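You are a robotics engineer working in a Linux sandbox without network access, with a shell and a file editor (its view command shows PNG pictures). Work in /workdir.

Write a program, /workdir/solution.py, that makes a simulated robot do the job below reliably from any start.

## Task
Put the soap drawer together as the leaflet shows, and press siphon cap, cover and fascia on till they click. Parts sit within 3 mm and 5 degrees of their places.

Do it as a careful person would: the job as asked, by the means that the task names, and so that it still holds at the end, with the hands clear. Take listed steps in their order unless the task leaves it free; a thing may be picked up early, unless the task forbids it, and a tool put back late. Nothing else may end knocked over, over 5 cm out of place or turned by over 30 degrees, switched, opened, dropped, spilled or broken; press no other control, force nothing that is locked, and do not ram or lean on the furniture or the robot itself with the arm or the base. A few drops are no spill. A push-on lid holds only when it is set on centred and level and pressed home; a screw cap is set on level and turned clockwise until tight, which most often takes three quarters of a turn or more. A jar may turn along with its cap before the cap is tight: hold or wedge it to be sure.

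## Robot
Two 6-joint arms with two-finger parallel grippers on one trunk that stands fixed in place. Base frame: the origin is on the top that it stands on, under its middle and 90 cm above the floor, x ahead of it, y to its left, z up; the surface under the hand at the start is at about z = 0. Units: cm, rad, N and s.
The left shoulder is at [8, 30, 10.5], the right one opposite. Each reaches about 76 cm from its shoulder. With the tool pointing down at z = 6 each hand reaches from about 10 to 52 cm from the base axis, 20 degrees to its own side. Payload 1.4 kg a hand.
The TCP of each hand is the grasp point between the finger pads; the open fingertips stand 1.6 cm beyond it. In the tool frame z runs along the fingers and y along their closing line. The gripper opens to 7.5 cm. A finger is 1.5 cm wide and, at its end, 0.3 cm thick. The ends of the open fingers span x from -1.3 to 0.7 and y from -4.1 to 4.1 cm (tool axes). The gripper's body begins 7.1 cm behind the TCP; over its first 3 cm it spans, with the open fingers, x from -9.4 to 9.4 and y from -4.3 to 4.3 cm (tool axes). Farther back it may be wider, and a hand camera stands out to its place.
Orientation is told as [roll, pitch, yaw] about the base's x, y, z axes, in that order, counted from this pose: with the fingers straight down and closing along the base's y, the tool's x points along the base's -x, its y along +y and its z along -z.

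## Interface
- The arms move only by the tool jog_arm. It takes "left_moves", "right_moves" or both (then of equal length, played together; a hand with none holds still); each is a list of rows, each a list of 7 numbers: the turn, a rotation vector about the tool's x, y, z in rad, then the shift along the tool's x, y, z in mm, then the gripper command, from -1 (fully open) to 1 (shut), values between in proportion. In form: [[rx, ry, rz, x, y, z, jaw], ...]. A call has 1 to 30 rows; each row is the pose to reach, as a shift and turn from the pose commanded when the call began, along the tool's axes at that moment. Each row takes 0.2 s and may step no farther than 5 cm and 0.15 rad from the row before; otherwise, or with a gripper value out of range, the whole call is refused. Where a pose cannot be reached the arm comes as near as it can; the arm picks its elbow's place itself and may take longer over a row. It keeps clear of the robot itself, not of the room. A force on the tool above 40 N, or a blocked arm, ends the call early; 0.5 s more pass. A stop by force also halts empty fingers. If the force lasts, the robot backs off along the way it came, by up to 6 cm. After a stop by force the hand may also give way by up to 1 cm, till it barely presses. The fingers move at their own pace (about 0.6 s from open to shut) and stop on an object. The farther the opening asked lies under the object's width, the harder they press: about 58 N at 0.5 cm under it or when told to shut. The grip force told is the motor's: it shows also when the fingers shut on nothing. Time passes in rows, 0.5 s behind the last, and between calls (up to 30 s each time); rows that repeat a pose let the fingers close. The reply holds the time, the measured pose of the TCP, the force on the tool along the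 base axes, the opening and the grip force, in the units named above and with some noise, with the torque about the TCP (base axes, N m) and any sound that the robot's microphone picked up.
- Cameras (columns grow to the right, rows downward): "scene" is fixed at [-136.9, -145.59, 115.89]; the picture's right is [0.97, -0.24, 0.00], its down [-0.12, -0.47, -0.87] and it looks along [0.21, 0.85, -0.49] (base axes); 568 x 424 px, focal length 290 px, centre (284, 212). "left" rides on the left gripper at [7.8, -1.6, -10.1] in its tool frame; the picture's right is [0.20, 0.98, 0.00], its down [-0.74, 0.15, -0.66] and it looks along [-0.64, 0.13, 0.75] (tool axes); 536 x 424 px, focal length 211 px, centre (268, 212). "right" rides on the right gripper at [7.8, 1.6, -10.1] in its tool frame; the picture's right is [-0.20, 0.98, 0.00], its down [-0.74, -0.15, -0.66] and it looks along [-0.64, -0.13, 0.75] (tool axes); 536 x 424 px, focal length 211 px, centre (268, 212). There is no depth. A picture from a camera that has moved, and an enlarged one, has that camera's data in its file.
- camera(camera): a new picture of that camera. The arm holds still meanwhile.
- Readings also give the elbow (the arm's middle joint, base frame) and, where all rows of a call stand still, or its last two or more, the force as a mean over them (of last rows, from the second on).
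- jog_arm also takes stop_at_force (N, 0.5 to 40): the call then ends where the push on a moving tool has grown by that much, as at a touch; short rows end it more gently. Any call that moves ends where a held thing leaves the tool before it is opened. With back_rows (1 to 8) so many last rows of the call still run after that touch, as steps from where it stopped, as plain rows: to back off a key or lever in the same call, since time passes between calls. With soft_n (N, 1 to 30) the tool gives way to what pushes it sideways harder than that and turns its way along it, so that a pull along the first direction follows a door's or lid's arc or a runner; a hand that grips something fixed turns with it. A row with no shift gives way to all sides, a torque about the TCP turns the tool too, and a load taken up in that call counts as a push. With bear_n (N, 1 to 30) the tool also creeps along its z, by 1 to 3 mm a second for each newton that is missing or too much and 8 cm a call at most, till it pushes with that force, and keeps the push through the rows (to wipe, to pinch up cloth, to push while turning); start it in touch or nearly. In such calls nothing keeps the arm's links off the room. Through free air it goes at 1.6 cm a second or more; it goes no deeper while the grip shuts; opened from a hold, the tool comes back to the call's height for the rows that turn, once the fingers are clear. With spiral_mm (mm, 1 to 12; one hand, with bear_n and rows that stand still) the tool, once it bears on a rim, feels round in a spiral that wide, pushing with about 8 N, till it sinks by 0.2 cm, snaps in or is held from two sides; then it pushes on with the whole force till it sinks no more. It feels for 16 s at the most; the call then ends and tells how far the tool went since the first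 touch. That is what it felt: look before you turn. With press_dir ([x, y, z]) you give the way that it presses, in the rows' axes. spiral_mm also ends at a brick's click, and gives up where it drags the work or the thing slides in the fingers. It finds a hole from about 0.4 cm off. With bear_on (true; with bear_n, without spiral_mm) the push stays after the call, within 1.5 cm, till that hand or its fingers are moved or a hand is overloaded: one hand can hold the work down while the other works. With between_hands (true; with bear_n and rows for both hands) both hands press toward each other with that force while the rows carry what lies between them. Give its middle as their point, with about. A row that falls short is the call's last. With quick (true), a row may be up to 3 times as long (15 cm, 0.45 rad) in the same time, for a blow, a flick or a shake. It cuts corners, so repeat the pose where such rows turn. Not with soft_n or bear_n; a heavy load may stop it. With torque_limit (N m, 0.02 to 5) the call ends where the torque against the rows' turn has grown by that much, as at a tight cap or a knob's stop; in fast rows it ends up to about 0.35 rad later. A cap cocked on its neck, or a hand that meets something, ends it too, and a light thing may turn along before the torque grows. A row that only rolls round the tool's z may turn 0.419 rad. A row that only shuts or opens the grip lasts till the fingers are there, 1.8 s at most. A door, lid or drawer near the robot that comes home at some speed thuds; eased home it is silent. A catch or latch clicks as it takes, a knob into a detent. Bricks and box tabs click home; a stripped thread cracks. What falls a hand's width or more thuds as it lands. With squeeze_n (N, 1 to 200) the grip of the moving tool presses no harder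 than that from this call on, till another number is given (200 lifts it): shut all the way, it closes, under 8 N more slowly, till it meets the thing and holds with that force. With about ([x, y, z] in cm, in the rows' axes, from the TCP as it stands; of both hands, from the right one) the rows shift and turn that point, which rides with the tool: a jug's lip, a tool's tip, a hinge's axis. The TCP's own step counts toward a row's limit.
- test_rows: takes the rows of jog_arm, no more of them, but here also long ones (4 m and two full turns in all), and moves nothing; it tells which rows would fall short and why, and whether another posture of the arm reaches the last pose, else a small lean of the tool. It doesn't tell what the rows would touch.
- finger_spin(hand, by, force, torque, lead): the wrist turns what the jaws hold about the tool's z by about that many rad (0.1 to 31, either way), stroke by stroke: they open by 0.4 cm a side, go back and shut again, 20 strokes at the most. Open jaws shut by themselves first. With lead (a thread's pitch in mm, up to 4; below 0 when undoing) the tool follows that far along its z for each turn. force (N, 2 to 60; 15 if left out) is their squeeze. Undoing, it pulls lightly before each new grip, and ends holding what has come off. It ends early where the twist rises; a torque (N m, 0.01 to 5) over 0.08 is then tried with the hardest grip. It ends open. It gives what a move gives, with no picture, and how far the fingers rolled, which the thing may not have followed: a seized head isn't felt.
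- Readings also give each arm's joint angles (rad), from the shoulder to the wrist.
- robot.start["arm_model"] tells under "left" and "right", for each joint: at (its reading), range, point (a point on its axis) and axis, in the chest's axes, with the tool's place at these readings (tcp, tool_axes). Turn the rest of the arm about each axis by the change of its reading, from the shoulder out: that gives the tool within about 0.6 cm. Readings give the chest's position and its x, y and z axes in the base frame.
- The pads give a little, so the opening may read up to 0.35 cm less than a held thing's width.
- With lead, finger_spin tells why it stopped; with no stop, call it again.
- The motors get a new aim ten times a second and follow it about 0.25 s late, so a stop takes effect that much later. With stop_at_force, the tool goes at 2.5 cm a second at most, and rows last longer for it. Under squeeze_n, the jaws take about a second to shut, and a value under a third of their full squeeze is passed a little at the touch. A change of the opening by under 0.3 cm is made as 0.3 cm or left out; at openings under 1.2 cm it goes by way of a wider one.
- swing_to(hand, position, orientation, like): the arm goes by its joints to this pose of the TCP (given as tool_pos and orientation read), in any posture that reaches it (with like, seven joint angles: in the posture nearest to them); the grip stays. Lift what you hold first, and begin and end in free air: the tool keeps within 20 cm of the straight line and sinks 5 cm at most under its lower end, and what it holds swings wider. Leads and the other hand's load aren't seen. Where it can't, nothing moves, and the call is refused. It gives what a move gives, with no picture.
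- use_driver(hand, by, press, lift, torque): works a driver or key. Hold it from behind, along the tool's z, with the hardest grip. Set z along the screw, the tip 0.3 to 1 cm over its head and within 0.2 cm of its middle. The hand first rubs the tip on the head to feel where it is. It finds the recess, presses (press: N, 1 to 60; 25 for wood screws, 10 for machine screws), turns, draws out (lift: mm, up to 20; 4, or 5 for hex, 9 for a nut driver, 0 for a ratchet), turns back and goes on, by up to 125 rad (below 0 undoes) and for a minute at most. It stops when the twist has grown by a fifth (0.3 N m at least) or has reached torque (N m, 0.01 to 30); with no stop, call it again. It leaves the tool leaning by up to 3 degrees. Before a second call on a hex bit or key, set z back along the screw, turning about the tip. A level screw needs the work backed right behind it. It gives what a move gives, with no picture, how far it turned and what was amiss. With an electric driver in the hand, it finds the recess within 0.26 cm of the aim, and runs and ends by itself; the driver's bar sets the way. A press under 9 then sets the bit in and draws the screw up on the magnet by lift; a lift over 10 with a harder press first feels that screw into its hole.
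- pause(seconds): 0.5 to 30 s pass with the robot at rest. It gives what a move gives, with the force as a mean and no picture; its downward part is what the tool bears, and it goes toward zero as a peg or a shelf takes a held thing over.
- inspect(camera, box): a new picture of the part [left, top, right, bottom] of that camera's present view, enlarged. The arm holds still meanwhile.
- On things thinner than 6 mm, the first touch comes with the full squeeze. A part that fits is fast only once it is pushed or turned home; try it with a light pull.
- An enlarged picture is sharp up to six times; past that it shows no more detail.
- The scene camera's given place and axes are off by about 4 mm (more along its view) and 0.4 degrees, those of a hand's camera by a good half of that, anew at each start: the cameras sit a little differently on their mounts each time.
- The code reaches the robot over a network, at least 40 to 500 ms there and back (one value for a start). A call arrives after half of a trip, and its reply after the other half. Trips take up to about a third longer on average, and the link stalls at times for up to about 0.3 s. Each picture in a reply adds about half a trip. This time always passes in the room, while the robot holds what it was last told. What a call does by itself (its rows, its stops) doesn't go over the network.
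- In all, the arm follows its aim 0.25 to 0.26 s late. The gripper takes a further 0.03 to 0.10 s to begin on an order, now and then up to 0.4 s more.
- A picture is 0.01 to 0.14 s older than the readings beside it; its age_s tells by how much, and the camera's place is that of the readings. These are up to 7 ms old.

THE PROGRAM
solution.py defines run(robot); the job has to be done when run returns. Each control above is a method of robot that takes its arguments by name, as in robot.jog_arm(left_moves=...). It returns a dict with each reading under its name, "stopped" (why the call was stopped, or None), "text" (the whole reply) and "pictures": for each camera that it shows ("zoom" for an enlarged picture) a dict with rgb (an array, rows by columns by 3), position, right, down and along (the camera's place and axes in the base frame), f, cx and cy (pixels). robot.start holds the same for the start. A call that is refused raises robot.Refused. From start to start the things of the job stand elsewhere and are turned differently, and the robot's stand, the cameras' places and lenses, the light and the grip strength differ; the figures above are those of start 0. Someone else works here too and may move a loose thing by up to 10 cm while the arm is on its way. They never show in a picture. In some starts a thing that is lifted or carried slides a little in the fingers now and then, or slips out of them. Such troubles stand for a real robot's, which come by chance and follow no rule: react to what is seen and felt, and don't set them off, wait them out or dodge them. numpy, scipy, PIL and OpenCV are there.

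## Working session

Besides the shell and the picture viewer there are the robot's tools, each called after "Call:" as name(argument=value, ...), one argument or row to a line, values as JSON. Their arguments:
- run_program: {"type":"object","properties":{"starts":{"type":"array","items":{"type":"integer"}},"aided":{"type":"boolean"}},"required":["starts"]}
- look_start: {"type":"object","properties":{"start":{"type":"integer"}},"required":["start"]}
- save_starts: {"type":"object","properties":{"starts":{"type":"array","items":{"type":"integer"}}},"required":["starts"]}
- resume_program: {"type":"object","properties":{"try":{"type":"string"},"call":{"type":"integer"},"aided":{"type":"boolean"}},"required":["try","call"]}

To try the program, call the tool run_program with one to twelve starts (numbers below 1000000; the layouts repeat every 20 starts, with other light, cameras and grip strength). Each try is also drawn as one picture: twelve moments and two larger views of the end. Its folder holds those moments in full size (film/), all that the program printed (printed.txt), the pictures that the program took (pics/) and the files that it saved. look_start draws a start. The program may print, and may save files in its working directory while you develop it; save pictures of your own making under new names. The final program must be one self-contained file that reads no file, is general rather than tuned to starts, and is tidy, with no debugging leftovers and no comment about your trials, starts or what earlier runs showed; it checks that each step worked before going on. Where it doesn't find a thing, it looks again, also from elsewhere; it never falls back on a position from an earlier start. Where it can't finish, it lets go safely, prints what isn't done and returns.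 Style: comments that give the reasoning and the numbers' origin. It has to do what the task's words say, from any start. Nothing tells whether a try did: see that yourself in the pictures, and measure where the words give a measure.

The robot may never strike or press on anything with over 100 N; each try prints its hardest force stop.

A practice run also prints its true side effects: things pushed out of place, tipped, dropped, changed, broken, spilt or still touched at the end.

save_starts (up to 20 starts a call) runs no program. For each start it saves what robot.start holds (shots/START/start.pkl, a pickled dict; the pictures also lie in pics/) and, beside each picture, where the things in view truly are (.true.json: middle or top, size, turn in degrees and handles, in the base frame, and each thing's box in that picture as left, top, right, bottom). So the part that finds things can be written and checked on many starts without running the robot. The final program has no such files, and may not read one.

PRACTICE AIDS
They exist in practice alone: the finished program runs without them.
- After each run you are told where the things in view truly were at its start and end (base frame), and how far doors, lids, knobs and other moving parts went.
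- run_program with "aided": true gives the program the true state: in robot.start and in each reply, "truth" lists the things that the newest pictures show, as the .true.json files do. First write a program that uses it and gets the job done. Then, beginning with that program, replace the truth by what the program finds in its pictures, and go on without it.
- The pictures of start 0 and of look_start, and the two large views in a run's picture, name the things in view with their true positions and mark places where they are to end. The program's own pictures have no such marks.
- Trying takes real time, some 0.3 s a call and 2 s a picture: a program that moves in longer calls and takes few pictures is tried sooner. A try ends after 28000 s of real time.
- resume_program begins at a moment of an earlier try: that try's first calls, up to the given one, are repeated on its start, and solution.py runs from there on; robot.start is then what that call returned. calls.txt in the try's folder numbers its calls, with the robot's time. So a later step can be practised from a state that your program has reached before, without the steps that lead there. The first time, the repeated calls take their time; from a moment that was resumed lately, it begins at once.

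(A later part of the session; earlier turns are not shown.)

```bash
cd /workdir && ls && wc -l src/* tools/* && cat src/g_job.py
```

```text
__pycache__
build.sh
pics
runs
shots
solution.py
src
start0
tools
view
    59 src/a_head.py
   124 src/b_shape.py
    54 src/c_parts.py
   196 src/d_vision.py
   197 src/e_hand.py
   196 src/f_job.py
   363 src/g_job.py
    31 tools/base.py
    50 tools/cal2.py
    72 tools/dev_tail.py
     3 tools/ev.sh
    25 tools/exp1.py
    30 tools/exp2.py
    23 tools/exp_head.py
    33 tools/feeltest.py
    12 tools/fingcal.py
    17 tools/fingcal2.py
    97 tools/geo.py
    21 tools/kin1.py
    44 tools/kin2.py
    14 tools/kin3.py
    18 tools/leaf.py
    14 tools/mont.py
    38 tools/partcal.py
    47 tools/partcal2.py
    58 tools/partcal3.py
    53 tools/partcal4.py
     7 tools/parts.pkl
    21 tools/reach.py
    13 tools/show.py
    25 tools/slides.py
    21 tools/tri.py
    10 tools/tub.pkl
     4 tools/tub2.pkl
    32 tools/tubcal.py
    22 tools/tubcal2.py
    55 tools/tubfind.py
    54 tools/v.py
  2153 total
# ---------------------------------------------------------------------------------- the job

TIP = (0.14, 0, 1.6)  # the middle of the shut fingertips' end, in the tool's frame


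def grasp_of(part, yaw, pitch):
    """The tool's pose in the part's frame, with the lowest corner of the fingertips at the grip's height."""
    tool = pointing((0, 0, 0), yaw, pitch)
    pad = apply(tool, (-0.05, 0, 1.1))
    lowest = apply(tool, [(-0.42, 0, 1.6), (0.7, 0, 1.6)])[:, 2].min()
    tool[:3, 3] = part.grip - (pad[0], pad[1], lowest)
    return tool


@functools.lru_cache
def grasps(part):
    """The ways to hold a part, the best first. The cap is held aslant, so that the fingers fit its cell."""
    if part is CAP:
        return [grasp_of(part, 0.0, pitch) for pitch in (-0.2, -0.35, -0.5)]
    return [grasp_of(part, yaw, pitch) for pitch in (0.0, -0.15, 0.15, -0.3, 0.3, -0.45, 0.45) for yaw in (-np.pi / 2, np.pi / 2)]


def reaches(hand, at, grasp, lift, spare=0.07):
    """Whether the hand gets to a part at that pose, and lift cm over it, with its joints spare rad from their ends."""
    return all(hand.solve(raised(at, up) @ grasp)[1] > spare for up in (lift, 0))


class Job(Scene):
    def __init__(self, robot):
        super().__init__(robot)
        self.clicked = set()

    # -- planning

    def takes(self, hand, part, at, grasp):
        """Whether the hand can take the part up or set it down there."""
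        # A hand that leans far is kept to the middle of the board: tall things stand around it.
        if grasp[2, 2] > -0.97 and apart(at, self.where[TUB]) > 25:
            return False
        return (reaches(hand, at, grasp, 2.5)
                and self.room(apply(at @ grasp, fingers(round(part.width + 3.0, 1)).skin), part) > 0.3)

    def fitting(self, part):
        """The (hand, grasp) pairs that can put the part in, the best first."""
        place = self.where[TUB] @ part.place
        return [(hand, grasp) for grasp in grasps(part) for hand in self.hands if reaches(hand, place, grasp, part.edges[0] + 0.6)]

    def stopover(self, part, start, first, last):
        """A bare spot where one of the first (hand, grasp) pairs can set the part down and one of the last take it."""
        place = self.where[TUB] @ part.place
        spots = sorted(self.spots(part), key=lambda spot: apart(spot[0], start) + apart(spot[0], place) - 2 * min(spot[1], 7))
        for taker in last:
            for at, _ in spots:
                if self.takes(taker[0], part, at, taker[1]):
                    for hand, grasp in first:
                        if self.takes(hand, part, at, grasp):
                            return hand, grasp, at
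        return None

    def plan(self, part):
        """A hand, a grasp, and where to set the part down for a new grip (None: it can go straight in)."""
        last = self.fitting(part)
        start = self.where[part]
        if part is CAP:  # it is round, so it counts as turned whichever way suits the hands
            starts = [pose(start[:3, 3], (0, 0, turn)) for turn in (0, -0.5, 0.5, -1, 1, -1.5, 1.5, -2, 2)]
            start = self.where[part] = next((at for at in starts if any(self.takes(h, part, at, g) for h, g in last)), starts[0])
        for hand, grasp in last:
            if self.takes(hand, part, start, grasp):
                return hand, grasp, None
        first = [(hand, grasp) for grasp in grasps(part) for hand in self.hands if self.takes(hand, part, start, grasp)]
        if first and last:
            for _ in itertools.chain([None], self.overviews()):
                found = self.stopover(part, start, first[:3], last[:3])
                if found:
                    return found
        raise Trouble(f"no grasp takes the {part.name} to its place")

    # -- handling

    def pick(self, hand, part, grasp):
        hand.grip(part.width + 3.0)
        planned = self.where[part]
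        hover = planned @ grasp
        self.travel(hand, raised(hover, max(4.0, 11.0 - hover[2, 3])))
        for height in (2.6, 0.6, 0.0, None):
            at = self.see(hand, part)
            if at is None:
                del self.where[part]
            if at is None or apart(at, planned) > 2.5 or part is not CAP and abs(yaw_of(inv(planned) @ at)) > 0.15:
                raise Trouble(f"the {part.name} is not where it was")
            turn = (planned if part is CAP else self.where[part])[:3, :3]
            at = pose(apply(at, part.grip) - turn @ part.grip, turn)
            if height is not None:
                hand.move(raised(at, height) @ grasp, pace=1.0)
        hand.grip(0)
        if not max(part.width - 0.45, 0.15) < hand.read("opening") < part.width + 0.3:  # the pads give up to 0.35 cm
            hand.grip(part.width + 3.0)
            raise Trouble(f"the fingers missed the {part.name}")
        held = inv(hand.tool()) @ at
        # The pads centre and square the part.
        across = held[:3, :3] @ ((0, 1, 0) if part is CAP else (1, 0, 0))
        square = pose(turn=np.cross(across, (0, np.sign(across[1]), 0)))[:3, :3] @ held[:3, :3]
        hand.part, hand.held = part, pose(apply(held, part.grip) * (1, 0, 1) - square @ part.grip, square)
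        hand.taken = hand.held
        del self.where[part]
        hand.move(raised(hand.tool(), 2.4), pace=0.7)
        self.feel(hand)

    def feel(self, hand):
        """See where the part is in the hand now. Returns the enlarged picture that tells it."""
        part, guess = hand.part, inv(hand.mount) @ hand.taken
        picture = hand.look(apply(guess, part.shape.corners), 1.0)
        # One camera tells distance poorly, so the grip counts as unchanged unless the picture speaks against it.
        steady = [0.06] * 3 + [0.015, 0.015, 0.001 if part is CAP else 0.015]
        best = self.match(hand, part, [picture], guess, steady, 0.3, about=part.grip)
        if best[1] < 0.75:
            # It may have slid between the pads, sideways or down, by nearly the depth of the grip.
            along, depth = np.array((1, 0, 0) if part is CAP else (0, 1, 0)), part.shape.high[2] - part.grip[2]
            slid = [0.3, 0.06, 0.3, 0.015, 0.05, 0.001] if part is CAP else [0.08, 0.4, 0.4, 0.05, 0.015, 0.015]
            starts = [guess @ pose(depth * (side * along - (0, 0, down)))
                      for side in (0, -0.3, 0.3, -0.6, 0.6) for down in (0, 0.3, 0.6, 0.9)]
            other = max((self.match(hand, part, [picture], seen, slid, 0.6, about=part.grip) for seen in starts), key=merit)
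            if other[1] > 0.45 and other[2] > (1.4 if best[1] > 0.15 else 1.15) * best[2]:
                best, hand.taken = other, hand.mount @ other[0]
        hand.held = hand.mount @ best[0]
        return picture

    def carry(self, hand, goal):
        """Take the held part to goal (its own pose): over everything on the way, but no higher, lest it fall."""
        here, grasp = hand.tool() @ hand.held, inv(hand.held)
        load = np.r_[fingers(round(hand.part.width, 1)).skin, apply(hand.held, hand.part.shape.skin)]
        turn = turn_of(goal @ inv(here))
        count = int(max(apart(goal, here) / 1.5, np.linalg.norm(turn) / 0.15, 2))
        way = [pose(here[:3, 3] + share * (goal - here)[:3, 3], pose(turn=share * turn)[:3, :3] @ here[:3, :3])
               for share in np.linspace(0, 1, count + 1)]
        heights = []
        for at in way:
            at[2, 3] = max(min(here[2, 3], goal[2, 3]), BOARD + 2.4)  # the parts' holders are 1.2 cm high
            while at[2, 3] < 13 and self.room(apply(hand.forward(hand.leaned(at @ grasp) + hand.offsets), load)) < 1.3:
                at[2, 3] += 0.5
            heights.append(at[2, 3])
        for k, at in enumerate(way):
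            at[2, 3] = max(heights[max(k - 2, 0):k + 3])
        if hand.move(*(at @ grasp for at in (*way, goal)), pace=1.6)["stopped"]:
            raise Trouble(f"the {hand.part.name} met something on its way")

    def let_go(self, hand, gap):
        """Open by gap cm, the first bit slowly so that a thin part can settle, and draw the fingers off."""
        part, hand.part = hand.part, None
        at = hand.tool() @ hand.held
        for opening in (0.4, gap):
            hand.grip(part.width + opening)
        hand.move(raised(hand.tool(), 4.0), pace=1.0)
        return at

    def set_down(self, hand, spot):
        part = hand.part
        self.carry(hand, raised(spot, 2.4))
        self.feel(hand)
        hand.move(raised(spot, 1.2) @ inv(hand.held), pace=0.5)
        hand.move(raised(spot, -2.5) @ inv(hand.held), pace=0.25, stop_at_force=5)
        self.where[part] = upright(self.let_go(hand, 2.0))

    # -- putting in

    def offset(self, hand):
        """The pose of the held part's place, and the part's pose in it, as seen in the same pictures."""
        tub = self.see(hand, TUB, pictures=[self.feel(hand), hand.look()])
        if tub is None:  # it has been moved, perhaps to where the hand hides it
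            hand.move(raised(hand.tool(), max(BOARD + RIM + 3 - (hand.tool() @ hand.held)[2, 3], 0)), pace=0.5)
            here, back = hand.tool() @ hand.held, -unit(hand.eye()[:3, 2] * (1, 1, 0))
            for turn in (0, 1.3, -1.3):
                self.carry(hand, pose(8 * apply(pose(turn=(0, 0, turn)), back)) @ here)
                tub = self.search(hand, TUB, LEVEL)
                if tub is not None:
                    break
            else:
                raise Trouble("the tub is not where it was")
        place = tub @ hand.part.place
        return place, inv(place) @ hand.tool() @ hand.held

    def approach(self, hand):
        """Bring the held part over its place; returns the place's pose."""
        part, near = hand.part, False
        place = self.where[TUB] @ part.place
        for _ in range(5):
            if not reaches(hand, place, inv(hand.held), part.edges[0] + 0.5, spare=0.02):
                raise Trouble(f"the {part.name} needs a new grip to reach its place")
            if near:
                return place
            self.carry(hand, raised(place, RIM + 1.6 - part.place[2, 3]))
            place, off = self.offset(hand)
            near = np.linalg.norm(off[:2, 3]) < 2.5 and abs(yaw_of(off)) < 0.15
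        raise Trouble(f"the {part.name} does not get to its place")

    def lower(self, hand, place, aim):
        """Guide the held part down into its place, aim cm beside it; returns how high it comes to rest."""
        part = hand.part

        def square(height):
            return hand.move(place @ pose((*aim, height)) @ inv(hand.held), pace=0.5)

        def shift(height, **options):
            now = inv(place) @ hand.tool() @ hand.held
            return hand.move(pose(place[:3, :3] @ ((*aim, height) - now[:3, 3])) @ hand.tool(), pace=0.3, **options)

        for height in (1.4, 0.9):
            square(part.edges[0] + height)
            place, off = self.offset(hand)
            if np.linalg.norm(off[:2, 3]) > 3:
                return off[2, 3]
        for edge in part.edges:
            for _ in range(5):
                (square if np.linalg.norm(turn_of(off)) > 0.025 else shift)(edge + 0.4)
                place, off = self.offset(hand)
                if np.linalg.norm(off[:2, 3] - aim) < 0.08:
                    break
            # The joints stick and slip by a millimetre or two in a long move, so the edge is passed in short ones.
            for depth in (-0.1, 0.15, 0.4):
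                shift(edge - depth)
            place, off = self.offset(hand)
            if off[2, 3] > edge - 0.1:
                break
        for _ in range(8):
            before = off[2, 3]
            stopped = shift(before - 1.8, stop_at_force=8)["stopped"]
            place, off = self.offset(hand)
            if before - off[2, 3] < 0.2 or stopped and off[2, 3] < 0.45:
                break
        return off[2, 3]

    def install(self, hand):
        """Put the held part in. One that rests on an edge is lifted and tried again a little to the side."""
        part, snaps = hand.part, hand.snaps
        for aim in ((0, 0), (0, 0), (-0.15, 0), (0.15, 0), (0, 0.15), (0, -0.15)):
            height = self.lower(hand, self.approach(hand), aim)
            if height < max(0.55, part.edges[-1] - 1.5) or part.button and hand.snaps > snaps:
                break
            hand.move(raised(hand.tool(), max(part.edges[0] + 1.8 - height, 0)), pace=0.5)
        else:
            raise Trouble(f"the {part.name} does not go in")
        self.let_go(hand, 0.6 if part is CAP else 1.5)
        if hand.snaps > snaps:
            self.clicked.add(part)
        if not self.seated(hand, part):
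            raise Trouble(f"the {part.name} is not seen in its place")

    def seated(self, hand, part):
        """Whether the hand sees the part in its place; if so, it counts as part of the tub from now on."""
        tub = self.see(hand, TUB)
        if tub is None:
            return False
        guess = inv(hand.eye()) @ tub @ part.place
        picture = hand.look(apply(guess, part.shape.corners), 1.0)
        seen, share, _ = max((self.match(hand, part, [picture], raised_guess, [0.15, 0.15, 0.3, 0.03, 0.03, 0.03], 0.6)
                              for raised_guess in (guess, guess @ pose((0, 0, 0.7)))), key=merit)
        off = inv(guess) @ seen
        if share < 0.2 or np.linalg.norm(off[:2, 3]) > 0.6 or off[2, 3] > (1.5 if part.button else 0.6):
            return False
        self.home[part] = part.place @ pose((*off[:2, 3], 0), (0, 0, yaw_of(off)))
        return True

    def press(self, part):
        """Press the part with the shut fingertips till it clicks. In the grip it would bind."""
        def over(tub, turn, height):
            return pose(apply(tub @ part.place, part.button) + (0, 0, height) - turn @ TIP, turn)

        tub = self.where[TUB]
        ways = [(hand, over(tub, (tub @ grasp)[:3, :3], 3.0)) for hand, grasp in self.fitting(part)]
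        if not ways:
            raise Trouble(f"no hand gets to press the {part.name}")
        hand, target = min(ways, key=lambda way: np.linalg.norm(way[0].tool() - way[1]) + 5 * np.linalg.norm((way[0].tool() - way[1])[:3, :3]))
        hand.grip(0)
        self.travel(hand, target)
        for height in (2.0, 1.2):
            tub = self.see(hand, TUB)
            if tub is None or apart(over(tub, target[:3, :3], 0), target) > 2.5:
                raise Trouble("the tub is not where it was")
            hand.move(over(tub, hand.tool()[:3, :3], height), pace=0.6)
        snaps = hand.snaps
        # The arm gives about 1 cm for 7 N, so a press aims far down; a light touch first tells that the part is there.
        if hand.move(raised(hand.tool(), -2.6), pace=0.25, stop_at_force=4)["stopped"]:
            for force in (18, 26, 33):
                if hand.snaps == snaps:
                    hand.move(raised(hand.tool(), -7.0), pace=0.35, stop_at_force=force)
        hand.move(raised(hand.tool(), 5.0), pace=1.0)
        if hand.snaps == snaps:
            raise Trouble(f"the {part.name} did not click")
        self.clicked.add(part)

    # -- the whole

    def done(self, part):
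        return part in self.home and (part in self.clicked or not part.button)

    def step(self, part):
        """The next thing that the part needs, going by what is known now."""
        if TUB not in self.where or part not in self.things():
            self.find(part)
        elif part in self.home:
            self.press(part)
        else:
            hand, grasp, spot = self.plan(part)
            self.pick(hand, part, grasp)
            if spot is None:
                self.install(hand)
            else:
                self.set_down(hand, spot)

    def find(self, part):
        """Look for a part that is lost: first where it belongs, then all around."""
        if TUB not in self.where:
            self.survey([TUB])
        for hand, grasp in self.fitting(part)[:1]:
            self.travel(hand, raised(self.where[TUB] @ part.place @ grasp, 4.0))
            if self.seated(hand, part):
                return
        self.survey([part])
        if part not in self.where:
            raise Trouble(f"the {part.name} is nowhere to be seen")

    def free_hands(self):
        """Set down whatever a hand still holds, on the nearest bare spot."""
        for hand in self.hands:
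            if hand.part:
                part, here, grasp = hand.part, hand.tool() @ hand.held, inv(hand.held)
                spots = sorted(self.spots(part), key=lambda spot: apart(spot[0], here) - 2 * min(spot[1], 7))
                spot = next((at for at, _ in spots if self.takes(hand, part, at, grasp)), None)
                if spot is None:
                    raise Trouble(f"there is no room to set the {part.name} down")
                self.set_down(hand, spot)

    def assemble(self, part):
        for _ in range(12):
            try:
                self.free_hands()
                self.step(part)
            except Trouble as trouble:
                print(f"Mishap: {trouble}.")
            if self.done(part):
                return
        raise Trouble(f"the {part.name} can't be fitted")


def run(robot):
    job = Job(robot)
    try:
        for hand in job.hands:  # straight back first: the hands start close beside other things
            hand.move(pointing((min(hand.tool()[0, 3], 26), hand.tool()[1, 3], 15)))
        for hand in job.hands:
            job.calibrate(hand)
        job.survey(PARTS)
        for part in PARTS:
            job.assemble(part)
    except Trouble as trouble:
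        print(f"Stopped: {trouble}.")
    for last in (job.free_hands, job.make_way):
        try:
            last()
        except Trouble as trouble:
            print(f"Mishap: {trouble}.")
    left = [part.name for part in PARTS if not job.done(part)]
    print("Not done: " + ", ".join(left) + "." if left else "The drawer is together; cap, cover and fascia have clicked.")
```

```bash
cd /workdir && cat src/f_job.py src/e_hand.py
```

```text
# ---------------------------------------------------------------------------------- the scene

# How well a pose is known before a picture is fitted: deviations along and about the thing's axes.
RESTING = [2.0, 2.0, 0.15, 0.015, 0.015, 0.3]  # a part on the board; calibration leaves about a degree
LEVEL = [2.0, 2.0, 0.4, 0.025, 0.025, 0.3]  # the tub's outline tells more than the calibration does
UNSURE = [3.0, 3.0, 2.0, 0.08, 0.08, 0.3]  # the same before calibration
TRAVEL = 14.0  # at this height the fingertips pass 3 cm over the finished drawer
CELL = 0.3  # of the map of bare board
GROUND = np.stack(np.mgrid[0:60:CELL, -50:70:CELL, BOARD:BOARD + 1], axis=-1)[:, :, 0]


def pointing(point, yaw=0.0, pitch=0.0):
    """Tool pose: fingers down, turned by yaw; a pitch below 0 points them away from the camera."""
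    return pose(point, Rotation.from_euler("yz", (pitch, yaw)).as_matrix() @ DOWN)


def apart(a, b):
    """The level distance between two poses."""
    return np.linalg.norm((a - b)[:2, 3])


class Scene:
    """What is known of where things are, and the looking that it takes."""

    def __init__(self, robot):
        readings = dict(robot.start)
        self.hands = [Hand(robot, side, readings) for side in ("left", "right")]
        self.where = {}  # last seen poses of the tub and the loose parts
        self.home = {}  # poses, in the tub, of the parts that are in place
        self.bare = np.zeros(GROUND.shape[:2], bool)

    def things(self, *skip):
        inside = {part: self.where[TUB] @ at for part, at in self.home.items()} if TUB in self.where else {}
        return {thing: at for thing, at in {**self.where, **inside}.items() if thing not in skip}

    def room(self, points, *skip):
        """The least gap between these points and the known things."""
        return min((thing.shape.gap(apply(inv(at), points)) for thing, at in self.things(*skip).items()), default=np.inf)

    # -- finding a thing from where a hand stands

    def hiding(self, hand, *skip):
        """(shape, pose in the hand's camera) of all that may hide something."""
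        others = [hand.gripper()] + [(thing.shape, inv(hand.eye()) @ at) for thing, at in self.things(*skip).items()]
        if hand.part and hand.part not in skip:
            others.append((hand.part.shape, inv(hand.mount) @ hand.held))
        return others

    def match(self, hand, thing, pictures, seen, spread, slack, **options):
        """Fit a thing to a hand's pictures; the tub counts with the parts that are in it."""
        members = thing.alone + (list(self.home.items()) if thing is TUB else [])
        return fit(pictures, members, seen, spread, slack, self.hiding(hand, *dict(members)), **options)

    def track(self, hand, thing, spread, pictures=None):
        """The thing's pose, if it is about where it was; else None."""
        eye = hand.eye()
        guess = inv(eye) @ self.where[thing]
        pictures = pictures or [hand.look(apply(guess, thing.shape.corners), 1.2)]
        best = (guess, 0, 0)
        for slack in (0.7, 2.0):  # the two hands' frames differ by about a centimetre
            best = max(best, self.match(hand, thing, pictures, guess, spread, slack), key=merit)
            if best[1] > 0.7:
                break
        if best[1] < (0.25 if thing.slab else 0.4) or best[2] < 40:
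            return None
        self.where[thing] = upright(eye @ best[0])
        return eye @ best[0]

    def search(self, hand, thing, spread, picture=None):
        """The thing's pose, if it is anywhere in view; else None."""
        picture, eye = picture or hand.look(), hand.eye()
        if thing is TUB:
            guesses = tub_guesses(picture, eye, np.radians([-6, -3, 0, 3, 6]) if spread is UNSURE else [0])
        else:
            guesses = part_guesses(picture, eye, thing, self.hiding(hand, thing))
        fits = [self.match(hand, thing, [picture], seen, spread, 1.0) for seen in guesses]
        for seen, share, count in sorted(fits, key=merit, reverse=True)[:2]:
            if share > 0.4:
                picture = hand.look(apply(seen, thing.shape.corners), 0.8)
                seen, share, count = self.match(hand, thing, [picture], seen, spread, 0.5)
                whole = len(thing.shape.outline(seen, picture, inner=thing is TUB)[0])
                if share > 0.5 and count > max(60, 0.3 * whole):
                    self.where[thing] = upright(eye @ seen)
                    return eye @ seen
        return None

    def see(self, hand, thing, spread=None, pictures=None):
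        spread = spread or (LEVEL if thing is TUB else RESTING)
        at = self.track(hand, thing, spread, pictures) if thing in self.where else None
        return self.search(hand, thing, spread) if at is None else at

    # -- getting about with an empty hand

    def travel(self, hand, target):
        """Up, across and down; the other hand gets out of the way first."""
        self.make_way(hand)
        self.cross(hand, target)

    def cross(self, hand, target):
        here = hand.tool()
        top = max(TRAVEL, min(here[2, 3], target[2, 3]))
        way = [raised(at, top - at[2, 3]) for at in (here, target) if at[2, 3] < top - 0.5 and apart(here, target) > 1]
        if hand.move(*way, target, pace=3.0)["stopped"]:
            raise Trouble(f"the {hand.side} hand met something on its way")

    def make_way(self, hand=None):
        """All hands but this one wait before their shoulders, 26 cm or more to the side of the tub."""
        for other in self.hands:
            shoulder, tub = other.points[0, 1], self.where.get(TUB, np.eye(4))[1, 3]
            rest = pointing((26, max(shoulder, tub + 26 * np.sign(shoulder), key=abs), 15.5))
            if other is not hand and np.linalg.norm((other.tool() - rest)[:3, 3]) > 3:
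                self.cross(other, rest)

    # -- looking around

    def lookouts(self, hand):
        """Poses from which a hand overlooks its side of the board."""
        inward = -np.sign(hand.points[0, 1])
        for azimuth, yaw in ((0.7, 0.2), (0.0, 0.0), (0.7, 0.9), (-0.6, -0.3), (1.0, 0.5), (0.2, 1.2), (0.2, -1.0)):
            point = hand.points[0, :2] + 21 * np.array([np.cos(azimuth), inward * np.sin(azimuth)])
            yield pointing((*point, 16.5), inward * yaw)

    def tub_views(self, hand):
        """Poses from which a hand sees the tub, in postures that differ as much as the arm allows."""
        inward = -np.sign(hand.points[0, 1])
        for near, far in (((33, 0.0, 14), (42, 1.0, 16)), ((30, 1.5, 15), (44, 0.5, 14)),
                          ((24, 1.2, 14), (39, 1.5, 14)), ((36, 0.8, 13), (31, 1.05, 16))):
            towards = self.where[TUB][:2, 3] - hand.points[0, :2]
            reach, yaw, height = far if np.linalg.norm(towards) > 40 else near
            towards = unit(towards - 5 * np.array([np.cos(yaw), inward * np.sin(yaw)]))
            # The leaflet stands right behind the tub, so the hand goes no farther than the tub's middle.
            reach = min(reach, (self.where[TUB][0, 3] + 2 - hand.points[0, 0]) / towards[0])
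            yield pointing((*(hand.points[0, :2] + reach * towards), height), inward * yaw)

    def calibrate(self, hand):
        """Find the tub, and look at it from several postures."""
        tips = hand.find_fingertips()
        for lookout in itertools.chain(self.tub_views(hand) if TUB in self.where else (), self.lookouts(hand)):
            self.travel(hand, lookout)
            tips = tips or hand.find_fingertips()
            tub = self.search(hand, TUB, UNSURE)
            if tub is not None:
                break
        else:
            raise Trouble("the tub is nowhere to be seen")
        groups = [[]]
        for turn in range(10):
            if tub is not None:
                view = (hand.joints(), hand.read_pose(), inv(hand.eye()) @ tub)
                groups[-1].append(view)
                if hand.calibrate(groups) > 8 and len(groups[-1]) > 1:  # the tub has been moved meanwhile
                    groups.append([groups[-1].pop()])
                    hand.calibrate(groups)
                self.where[TUB] = upright(hand.eye() @ view[2])
            if sum(len(views) - 1 for views in groups) >= 4:
                break
            self.travel(hand, list(self.tub_views(hand))[turn % 4])
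            tub = self.see(hand, TUB, UNSURE)

    def overviews(self):
        """Go from lookout to lookout; at each, note the bare board and yield the hand and its picture."""
        for lookouts in zip(*map(self.lookouts, self.hands)):
            for hand, lookout in zip(self.hands, lookouts):
                self.travel(hand, lookout)
                picture, points = hand.look(), apply(inv(hand.eye()), GROUND)
                green = cv2.remap(picture.cue("green"), np.float32(picture.project(points)), None, cv2.INTER_LINEAR) > 0.3
                # Views agree to about a centimetre, so 1.5 cm around anything else does not count as bare.
                self.bare |= cv2.erode(np.uint8(green & (np.linalg.norm(points, axis=2) < 45)),
                                       cv2.getStructuringElement(cv2.MORPH_ELLIPSE, (11, 11))) > 0
                yield hand, picture

    def survey(self, things):
        """Look around until these things are found."""
        for hand, picture in self.overviews():
            for thing in things:
                if thing not in self.where:
                    self.search(hand, thing, LEVEL if thing is TUB else RESTING, picture)
            if all(thing in self.where for thing in things):
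                return

    def spots(self, part):
        """Poses on bare board, well clear of the other things, where the part can be set down."""
        bare = self.bare.copy()
        if part in self.where:  # what the part hides now will be bare then
            own = apply(inv(self.where[part]), GROUND)[..., :2]
            bare |= ((own > part.shape.low[:2] - 3) & (own < part.shape.high[:2] + 3)).all(2)
        foot = np.mgrid[part.shape.low[0]:part.shape.high[0]:CELL, part.shape.low[1]:part.shape.high[1]:CELL, 0:1].reshape(3, -1).T
        tub = self.where[TUB]
        for x, y, turn in itertools.product(np.arange(14, tub[0, 3] + 4, 2), np.arange(-24, 54, 2), (0, -0.4, 0.4, -0.8, 0.8)):
            at = pose((x, y, BOARD), (0, 0, turn))
            cells = ((apply(at, foot) - GROUND[0, 0]) / CELL).round().astype(int)
            if bare[cells[:, 0], cells[:, 1]].all():
                gap = self.room(apply(at, part.shape.skin), part)
                if gap > 3:
                    yield at, gap

# ---------------------------------------------------------------------------------- the arms

OPEN = 7.5
JOINTS = [0, 1, 3, 4, 5, 6]  # the third of the seven readings is no joint


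class Trouble(Exception):
    """A step did not work out."""


class Hand:
    """One arm. Its poses are in the board's true frame: the readings, corrected by joint offsets."""

    def __init__(self, robot, side, readings):
        self.robot, self.side, self.readings = robot, side, readings
        model = robot.start["arm_model"][side]
        chest = pose(robot.start["chest position"], np.transpose(robot.start["chest axes"]))
        self.zero = np.array(model["at"])[JOINTS]
        self.limits = np.array(model["range"])[JOINTS]
        self.points = apply(chest, np.array(model["point"])[JOINTS])
        self.axes = unit(np.array(model["axis"])[JOINTS] @ chest[:3, :3].T)
        self.home = chest @ pose(model["tcp"], Rotation.from_matrix(np.transpose(model["tool_axes"])).as_matrix())
        camera = robot.start["pictures"][side]
        axes = Rotation.from_matrix(np.transpose([camera[k] for k in ("right", "down", "along")])).as_matrix()
        self.mount = inv(self.read_pose()) @ pose(camera["position"], axes)  # the camera in the tool's frame
        self.gains = balance(camera)
        self.offsets = np.zeros(6)
        self.jaw = -1.0
        self.part = None  # what it holds
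        self.taken = self.held = None  # that part's pose in the tool's frame: as gripped, and as last seen
        self.snaps = 0  # clicks heard

    # -- kinematics

    def read(self, name):
        return self.readings[f"{self.side}_{name}"]

    def read_pose(self):
        return pose(self.read("tool_pos"), Rotation.from_euler("xyz", self.read("orientation")).as_matrix() @ DOWN)

    def joints(self):
        return np.array(self.read("joint angles"))[JOINTS]

    def forward(self, joints, slope=False):
        chain, axes, points = np.eye(4), [], []
        for axis, point, angle in zip(self.axes, self.points, joints - self.zero):
            axes.append(chain[:3, :3] @ axis)
            points.append(chain[:3, :3] @ point + chain[:3, 3])
            link = pose(turn=axis * angle)
            link[:3, 3] = point - link[:3, :3] @ point
            chain = chain @ link
        tool = chain @ self.home
        return (tool, np.c_[np.cross(axes, tool[:3, 3] - points), axes].T) if slope else tool

    def azimuth(self, point):
        return np.arctan2(*(point[:2] - self.points[0, :2])[::-1])

    def solve(self, target, joints=None):
        """Joint readings that put the tool at target, and the least room (rad) left to a joint's end."""
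        if joints is None:  # elbow up, tool down, facing the target
            joints = np.array([self.azimuth(target[:3, 3]) * self.axes[0, 2], 0.4, 1.4, 1.3, 1.57, 0.0])
        scale = np.array([1, 1, 1, 20, 20, 20])  # a turn counts as a shift at 20 cm
        for _ in range(30):
            tool, slope = self.forward(joints + self.offsets, True)
            miss = scale * np.r_[target[:3, 3] - tool[:3, 3], turn_of(target @ inv(tool))]
            if np.abs(miss).max() < 0.003:
                joints[5] = (joints[5] + np.pi) % (2 * np.pi) - np.pi
                return joints, np.minimum(joints - self.limits[:, 0], self.limits[:, 1] - joints).min()
            slope = scale[:, None] * slope
            step = np.linalg.solve(slope.T @ slope + 0.3 * np.eye(6), slope.T @ miss)
            joints = joints + step * min(1, 0.5 / np.abs(step).max())
        return joints, -1.0

    def leaned(self, target, joints=None):
        """Like solve; but where the wrist can't point down that high, the tool leans outward."""
        azimuth = self.azimuth(target[:3, 3])
        for lean in np.arange(0, 1.0, 0.04):
            turn = pose(turn=(lean * np.sin(azimuth), -lean * np.cos(azimuth), 0))[:3, :3]
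            found, room = self.solve(pose(target[:3, 3], turn @ target[:3, :3]), None if joints is None else joints.copy())
            if room > -1 and self.limits[3, 1] - found[3] > 0.04:
                return np.clip(found, self.limits[:, 0] + 0.03, self.limits[:, 1] - 0.03)
        raise Trouble(f"the {self.side} hand can't reach {target[:3, 3].round()}")

    def tool(self, joints=None, read=None):
        """The tool's true pose. The read pose is finer than the joint readings, so it is kept as the base."""
        joints, read = (self.joints(), self.read_pose()) if joints is None else (joints, read)
        return self.forward(joints + self.offsets) @ inv(self.forward(joints)) @ read

    def eye(self):
        return self.tool() @ self.mount

    def gripper(self):
        """The gripper's shape and its pose in the camera."""
        return fingers(round(self.read("opening"), 1)), inv(self.mount)

    # -- moving

    def call(self, control, **arguments):
        try:
            reply = getattr(self.robot, control)(**arguments)
        except self.robot.Refused as refusal:
            raise Trouble(f"{control} was refused: {refusal}") from None
        self.snaps += "snap" in str(reply.get("heard"))
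        return reply

    def jog(self, rows, **options):
        reply = self.call("jog_arm", **{f"{self.side}_moves": [[float(v) for v in row] for row in rows]}, **options)
        self.readings.update(reply)
        if self.part and ("left the tool" in (reply["stopped"] or "") or self.read("opening") < 0.4 * self.part.width):
            part, self.part = self.part, None
            raise Trouble(f"the {part.name} slipped out of the {self.side} hand")
        return reply

    def follow(self, steps, **options):
        """Go through a list of joint readings, and let the arm settle at the last."""
        before = self.read_pose()
        steps = [self.forward(joints) for joints in steps]
        steps.append(steps[-1])
        for first in range(0, len(steps), 30):
            rows = [inv(before) @ step for step in steps[first:first + 30]]
            reply = self.jog([[*turn_of(row), *row[:3, 3] * 10, self.jaw] for row in rows], **options)
            if reply["stopped"]:
                break
            before = before @ rows[-1]
        return reply

    def line(self, targets, pace=2.0):
        """Joint readings along straight lines through the targets, at most pace cm apart."""
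        steps = [self.joints()]
        here = self.tool()
        for target in targets:
            start, end = steps[-1], self.leaned(target)
            count = max(np.linalg.norm(target[:3, 3] - here[:3, 3]) / pace, np.abs(end - start)[[0, 4, 5]].sum() / 0.11,
                        np.linalg.norm(turn_of(inv(here) @ self.forward(end + self.offsets))) / 0.11)
            for share in np.linspace(0, 1, int(count) + 2)[1:-1]:
                # The turn follows the joints, so that the wrist goes round the way it can.
                joints = start + share * (end - start)
                point = here[:3, 3] + share * (target[:3, 3] - here[:3, 3])
                steps.append(self.leaned(pose(point, self.forward(joints + self.offsets)[:3, :3]), joints))
            steps.append(end)
            here = self.forward(end + self.offsets)
        return steps[1:]

    def move(self, *targets, pace=2.0, **options):
        return self.follow(self.line(targets, pace), **options)

    def grip(self, opening):
        self.jaw = float(np.clip(1 - 2 * opening / OPEN, -1, 1))
        return self.jog([[0, 0, 0, 0, 0, 0, self.jaw]] * 2)

    # -- seeing

    def look(self, points=None, margin=0.0):
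        """A picture; enlarged so that it just holds these points (camera frame) and margin cm more."""
        if points is not None:
            camera = self.robot.start["pictures"][self.side]
            size = np.array(camera["rgb"].shape[1::-1])
            depth = np.maximum(points[:, 2:], 2)
            at = (camera["cx"], camera["cy"]) + camera["f"] * points[:, :2] / depth
            low = np.clip((at - margin * camera["f"] / depth).min(0), 0, size)
            high = np.clip((at + margin * camera["f"] / depth).max(0), 0, size)
            span = np.ceil(size * max(((high - low) / size).max(), 1 / 5.9))  # sharp up to six times
            if span[0] < 0.9 * size[0]:
                corner = np.clip((low + high - span) // 2, 0, size - span)
                reply = self.call("inspect", camera=self.side, box=[int(v) for v in (*corner, *(corner + span))])
                return Picture(reply["pictures"]["zoom"], self.gains)
        data = self.call("camera", camera=self.side)["pictures"][self.side]
        if self.gains is None:
            self.gains = balance(data)
        return Picture(data, self.gains)

    def find_fingertips(self):
        """The camera sits a few millimetres off on its mount; the fingertips in its picture tell by how much."""
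        tips, seen = Thing("fingertips", "black", fingers(self.read("opening"), whole=False).pieces), inv(self.mount)
        picture = self.look(apply(seen, [(0.7, y, z) for y in (-4.2, 4.2) for z in (0, 1.6)]), 0.8)
        seen, share, _ = fit([picture], tips.alone, seen, [0.5] * 3 + [1e-4] * 3, 0.6)
        if share > 0.4:
            self.mount = inv(seen)
        return share > 0.4

    def calibrate(self, groups):
        """Joint offsets under which the tub stands level, and still within each group of views.

        A view is (joint readings, read tool pose, the tub's pose in the camera). Returns the worst miss.
        """
        def misses(x):
            self.offsets = x[:6]
            errors = [twist(inv(pose((*at[:2], BOARD), (0, 0, at[2]))) @ self.tool(joints, read) @ self.mount @ seen)
                      for at, views in zip(x[6:].reshape(-1, 3), groups) for joints, read, seen in views]
            # Views agree to about 0.06 cm and 0.004 rad; the offsets are a few degrees.
            return np.r_[(np.array(errors) / ([0.06] * 3 + [0.004] * 3)).ravel(), x[:6] / 0.03]

        tubs = [self.tool(*views[0][:2]) @ self.mount @ views[0][2] for views in groups]
        result = least_squares(misses, np.r_[self.offsets, np.ravel([(*t[:2, 3], yaw_of(t)) for t in tubs])], x_scale="jac")
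        return np.abs(misses(result.x)[:-6]).max()
```

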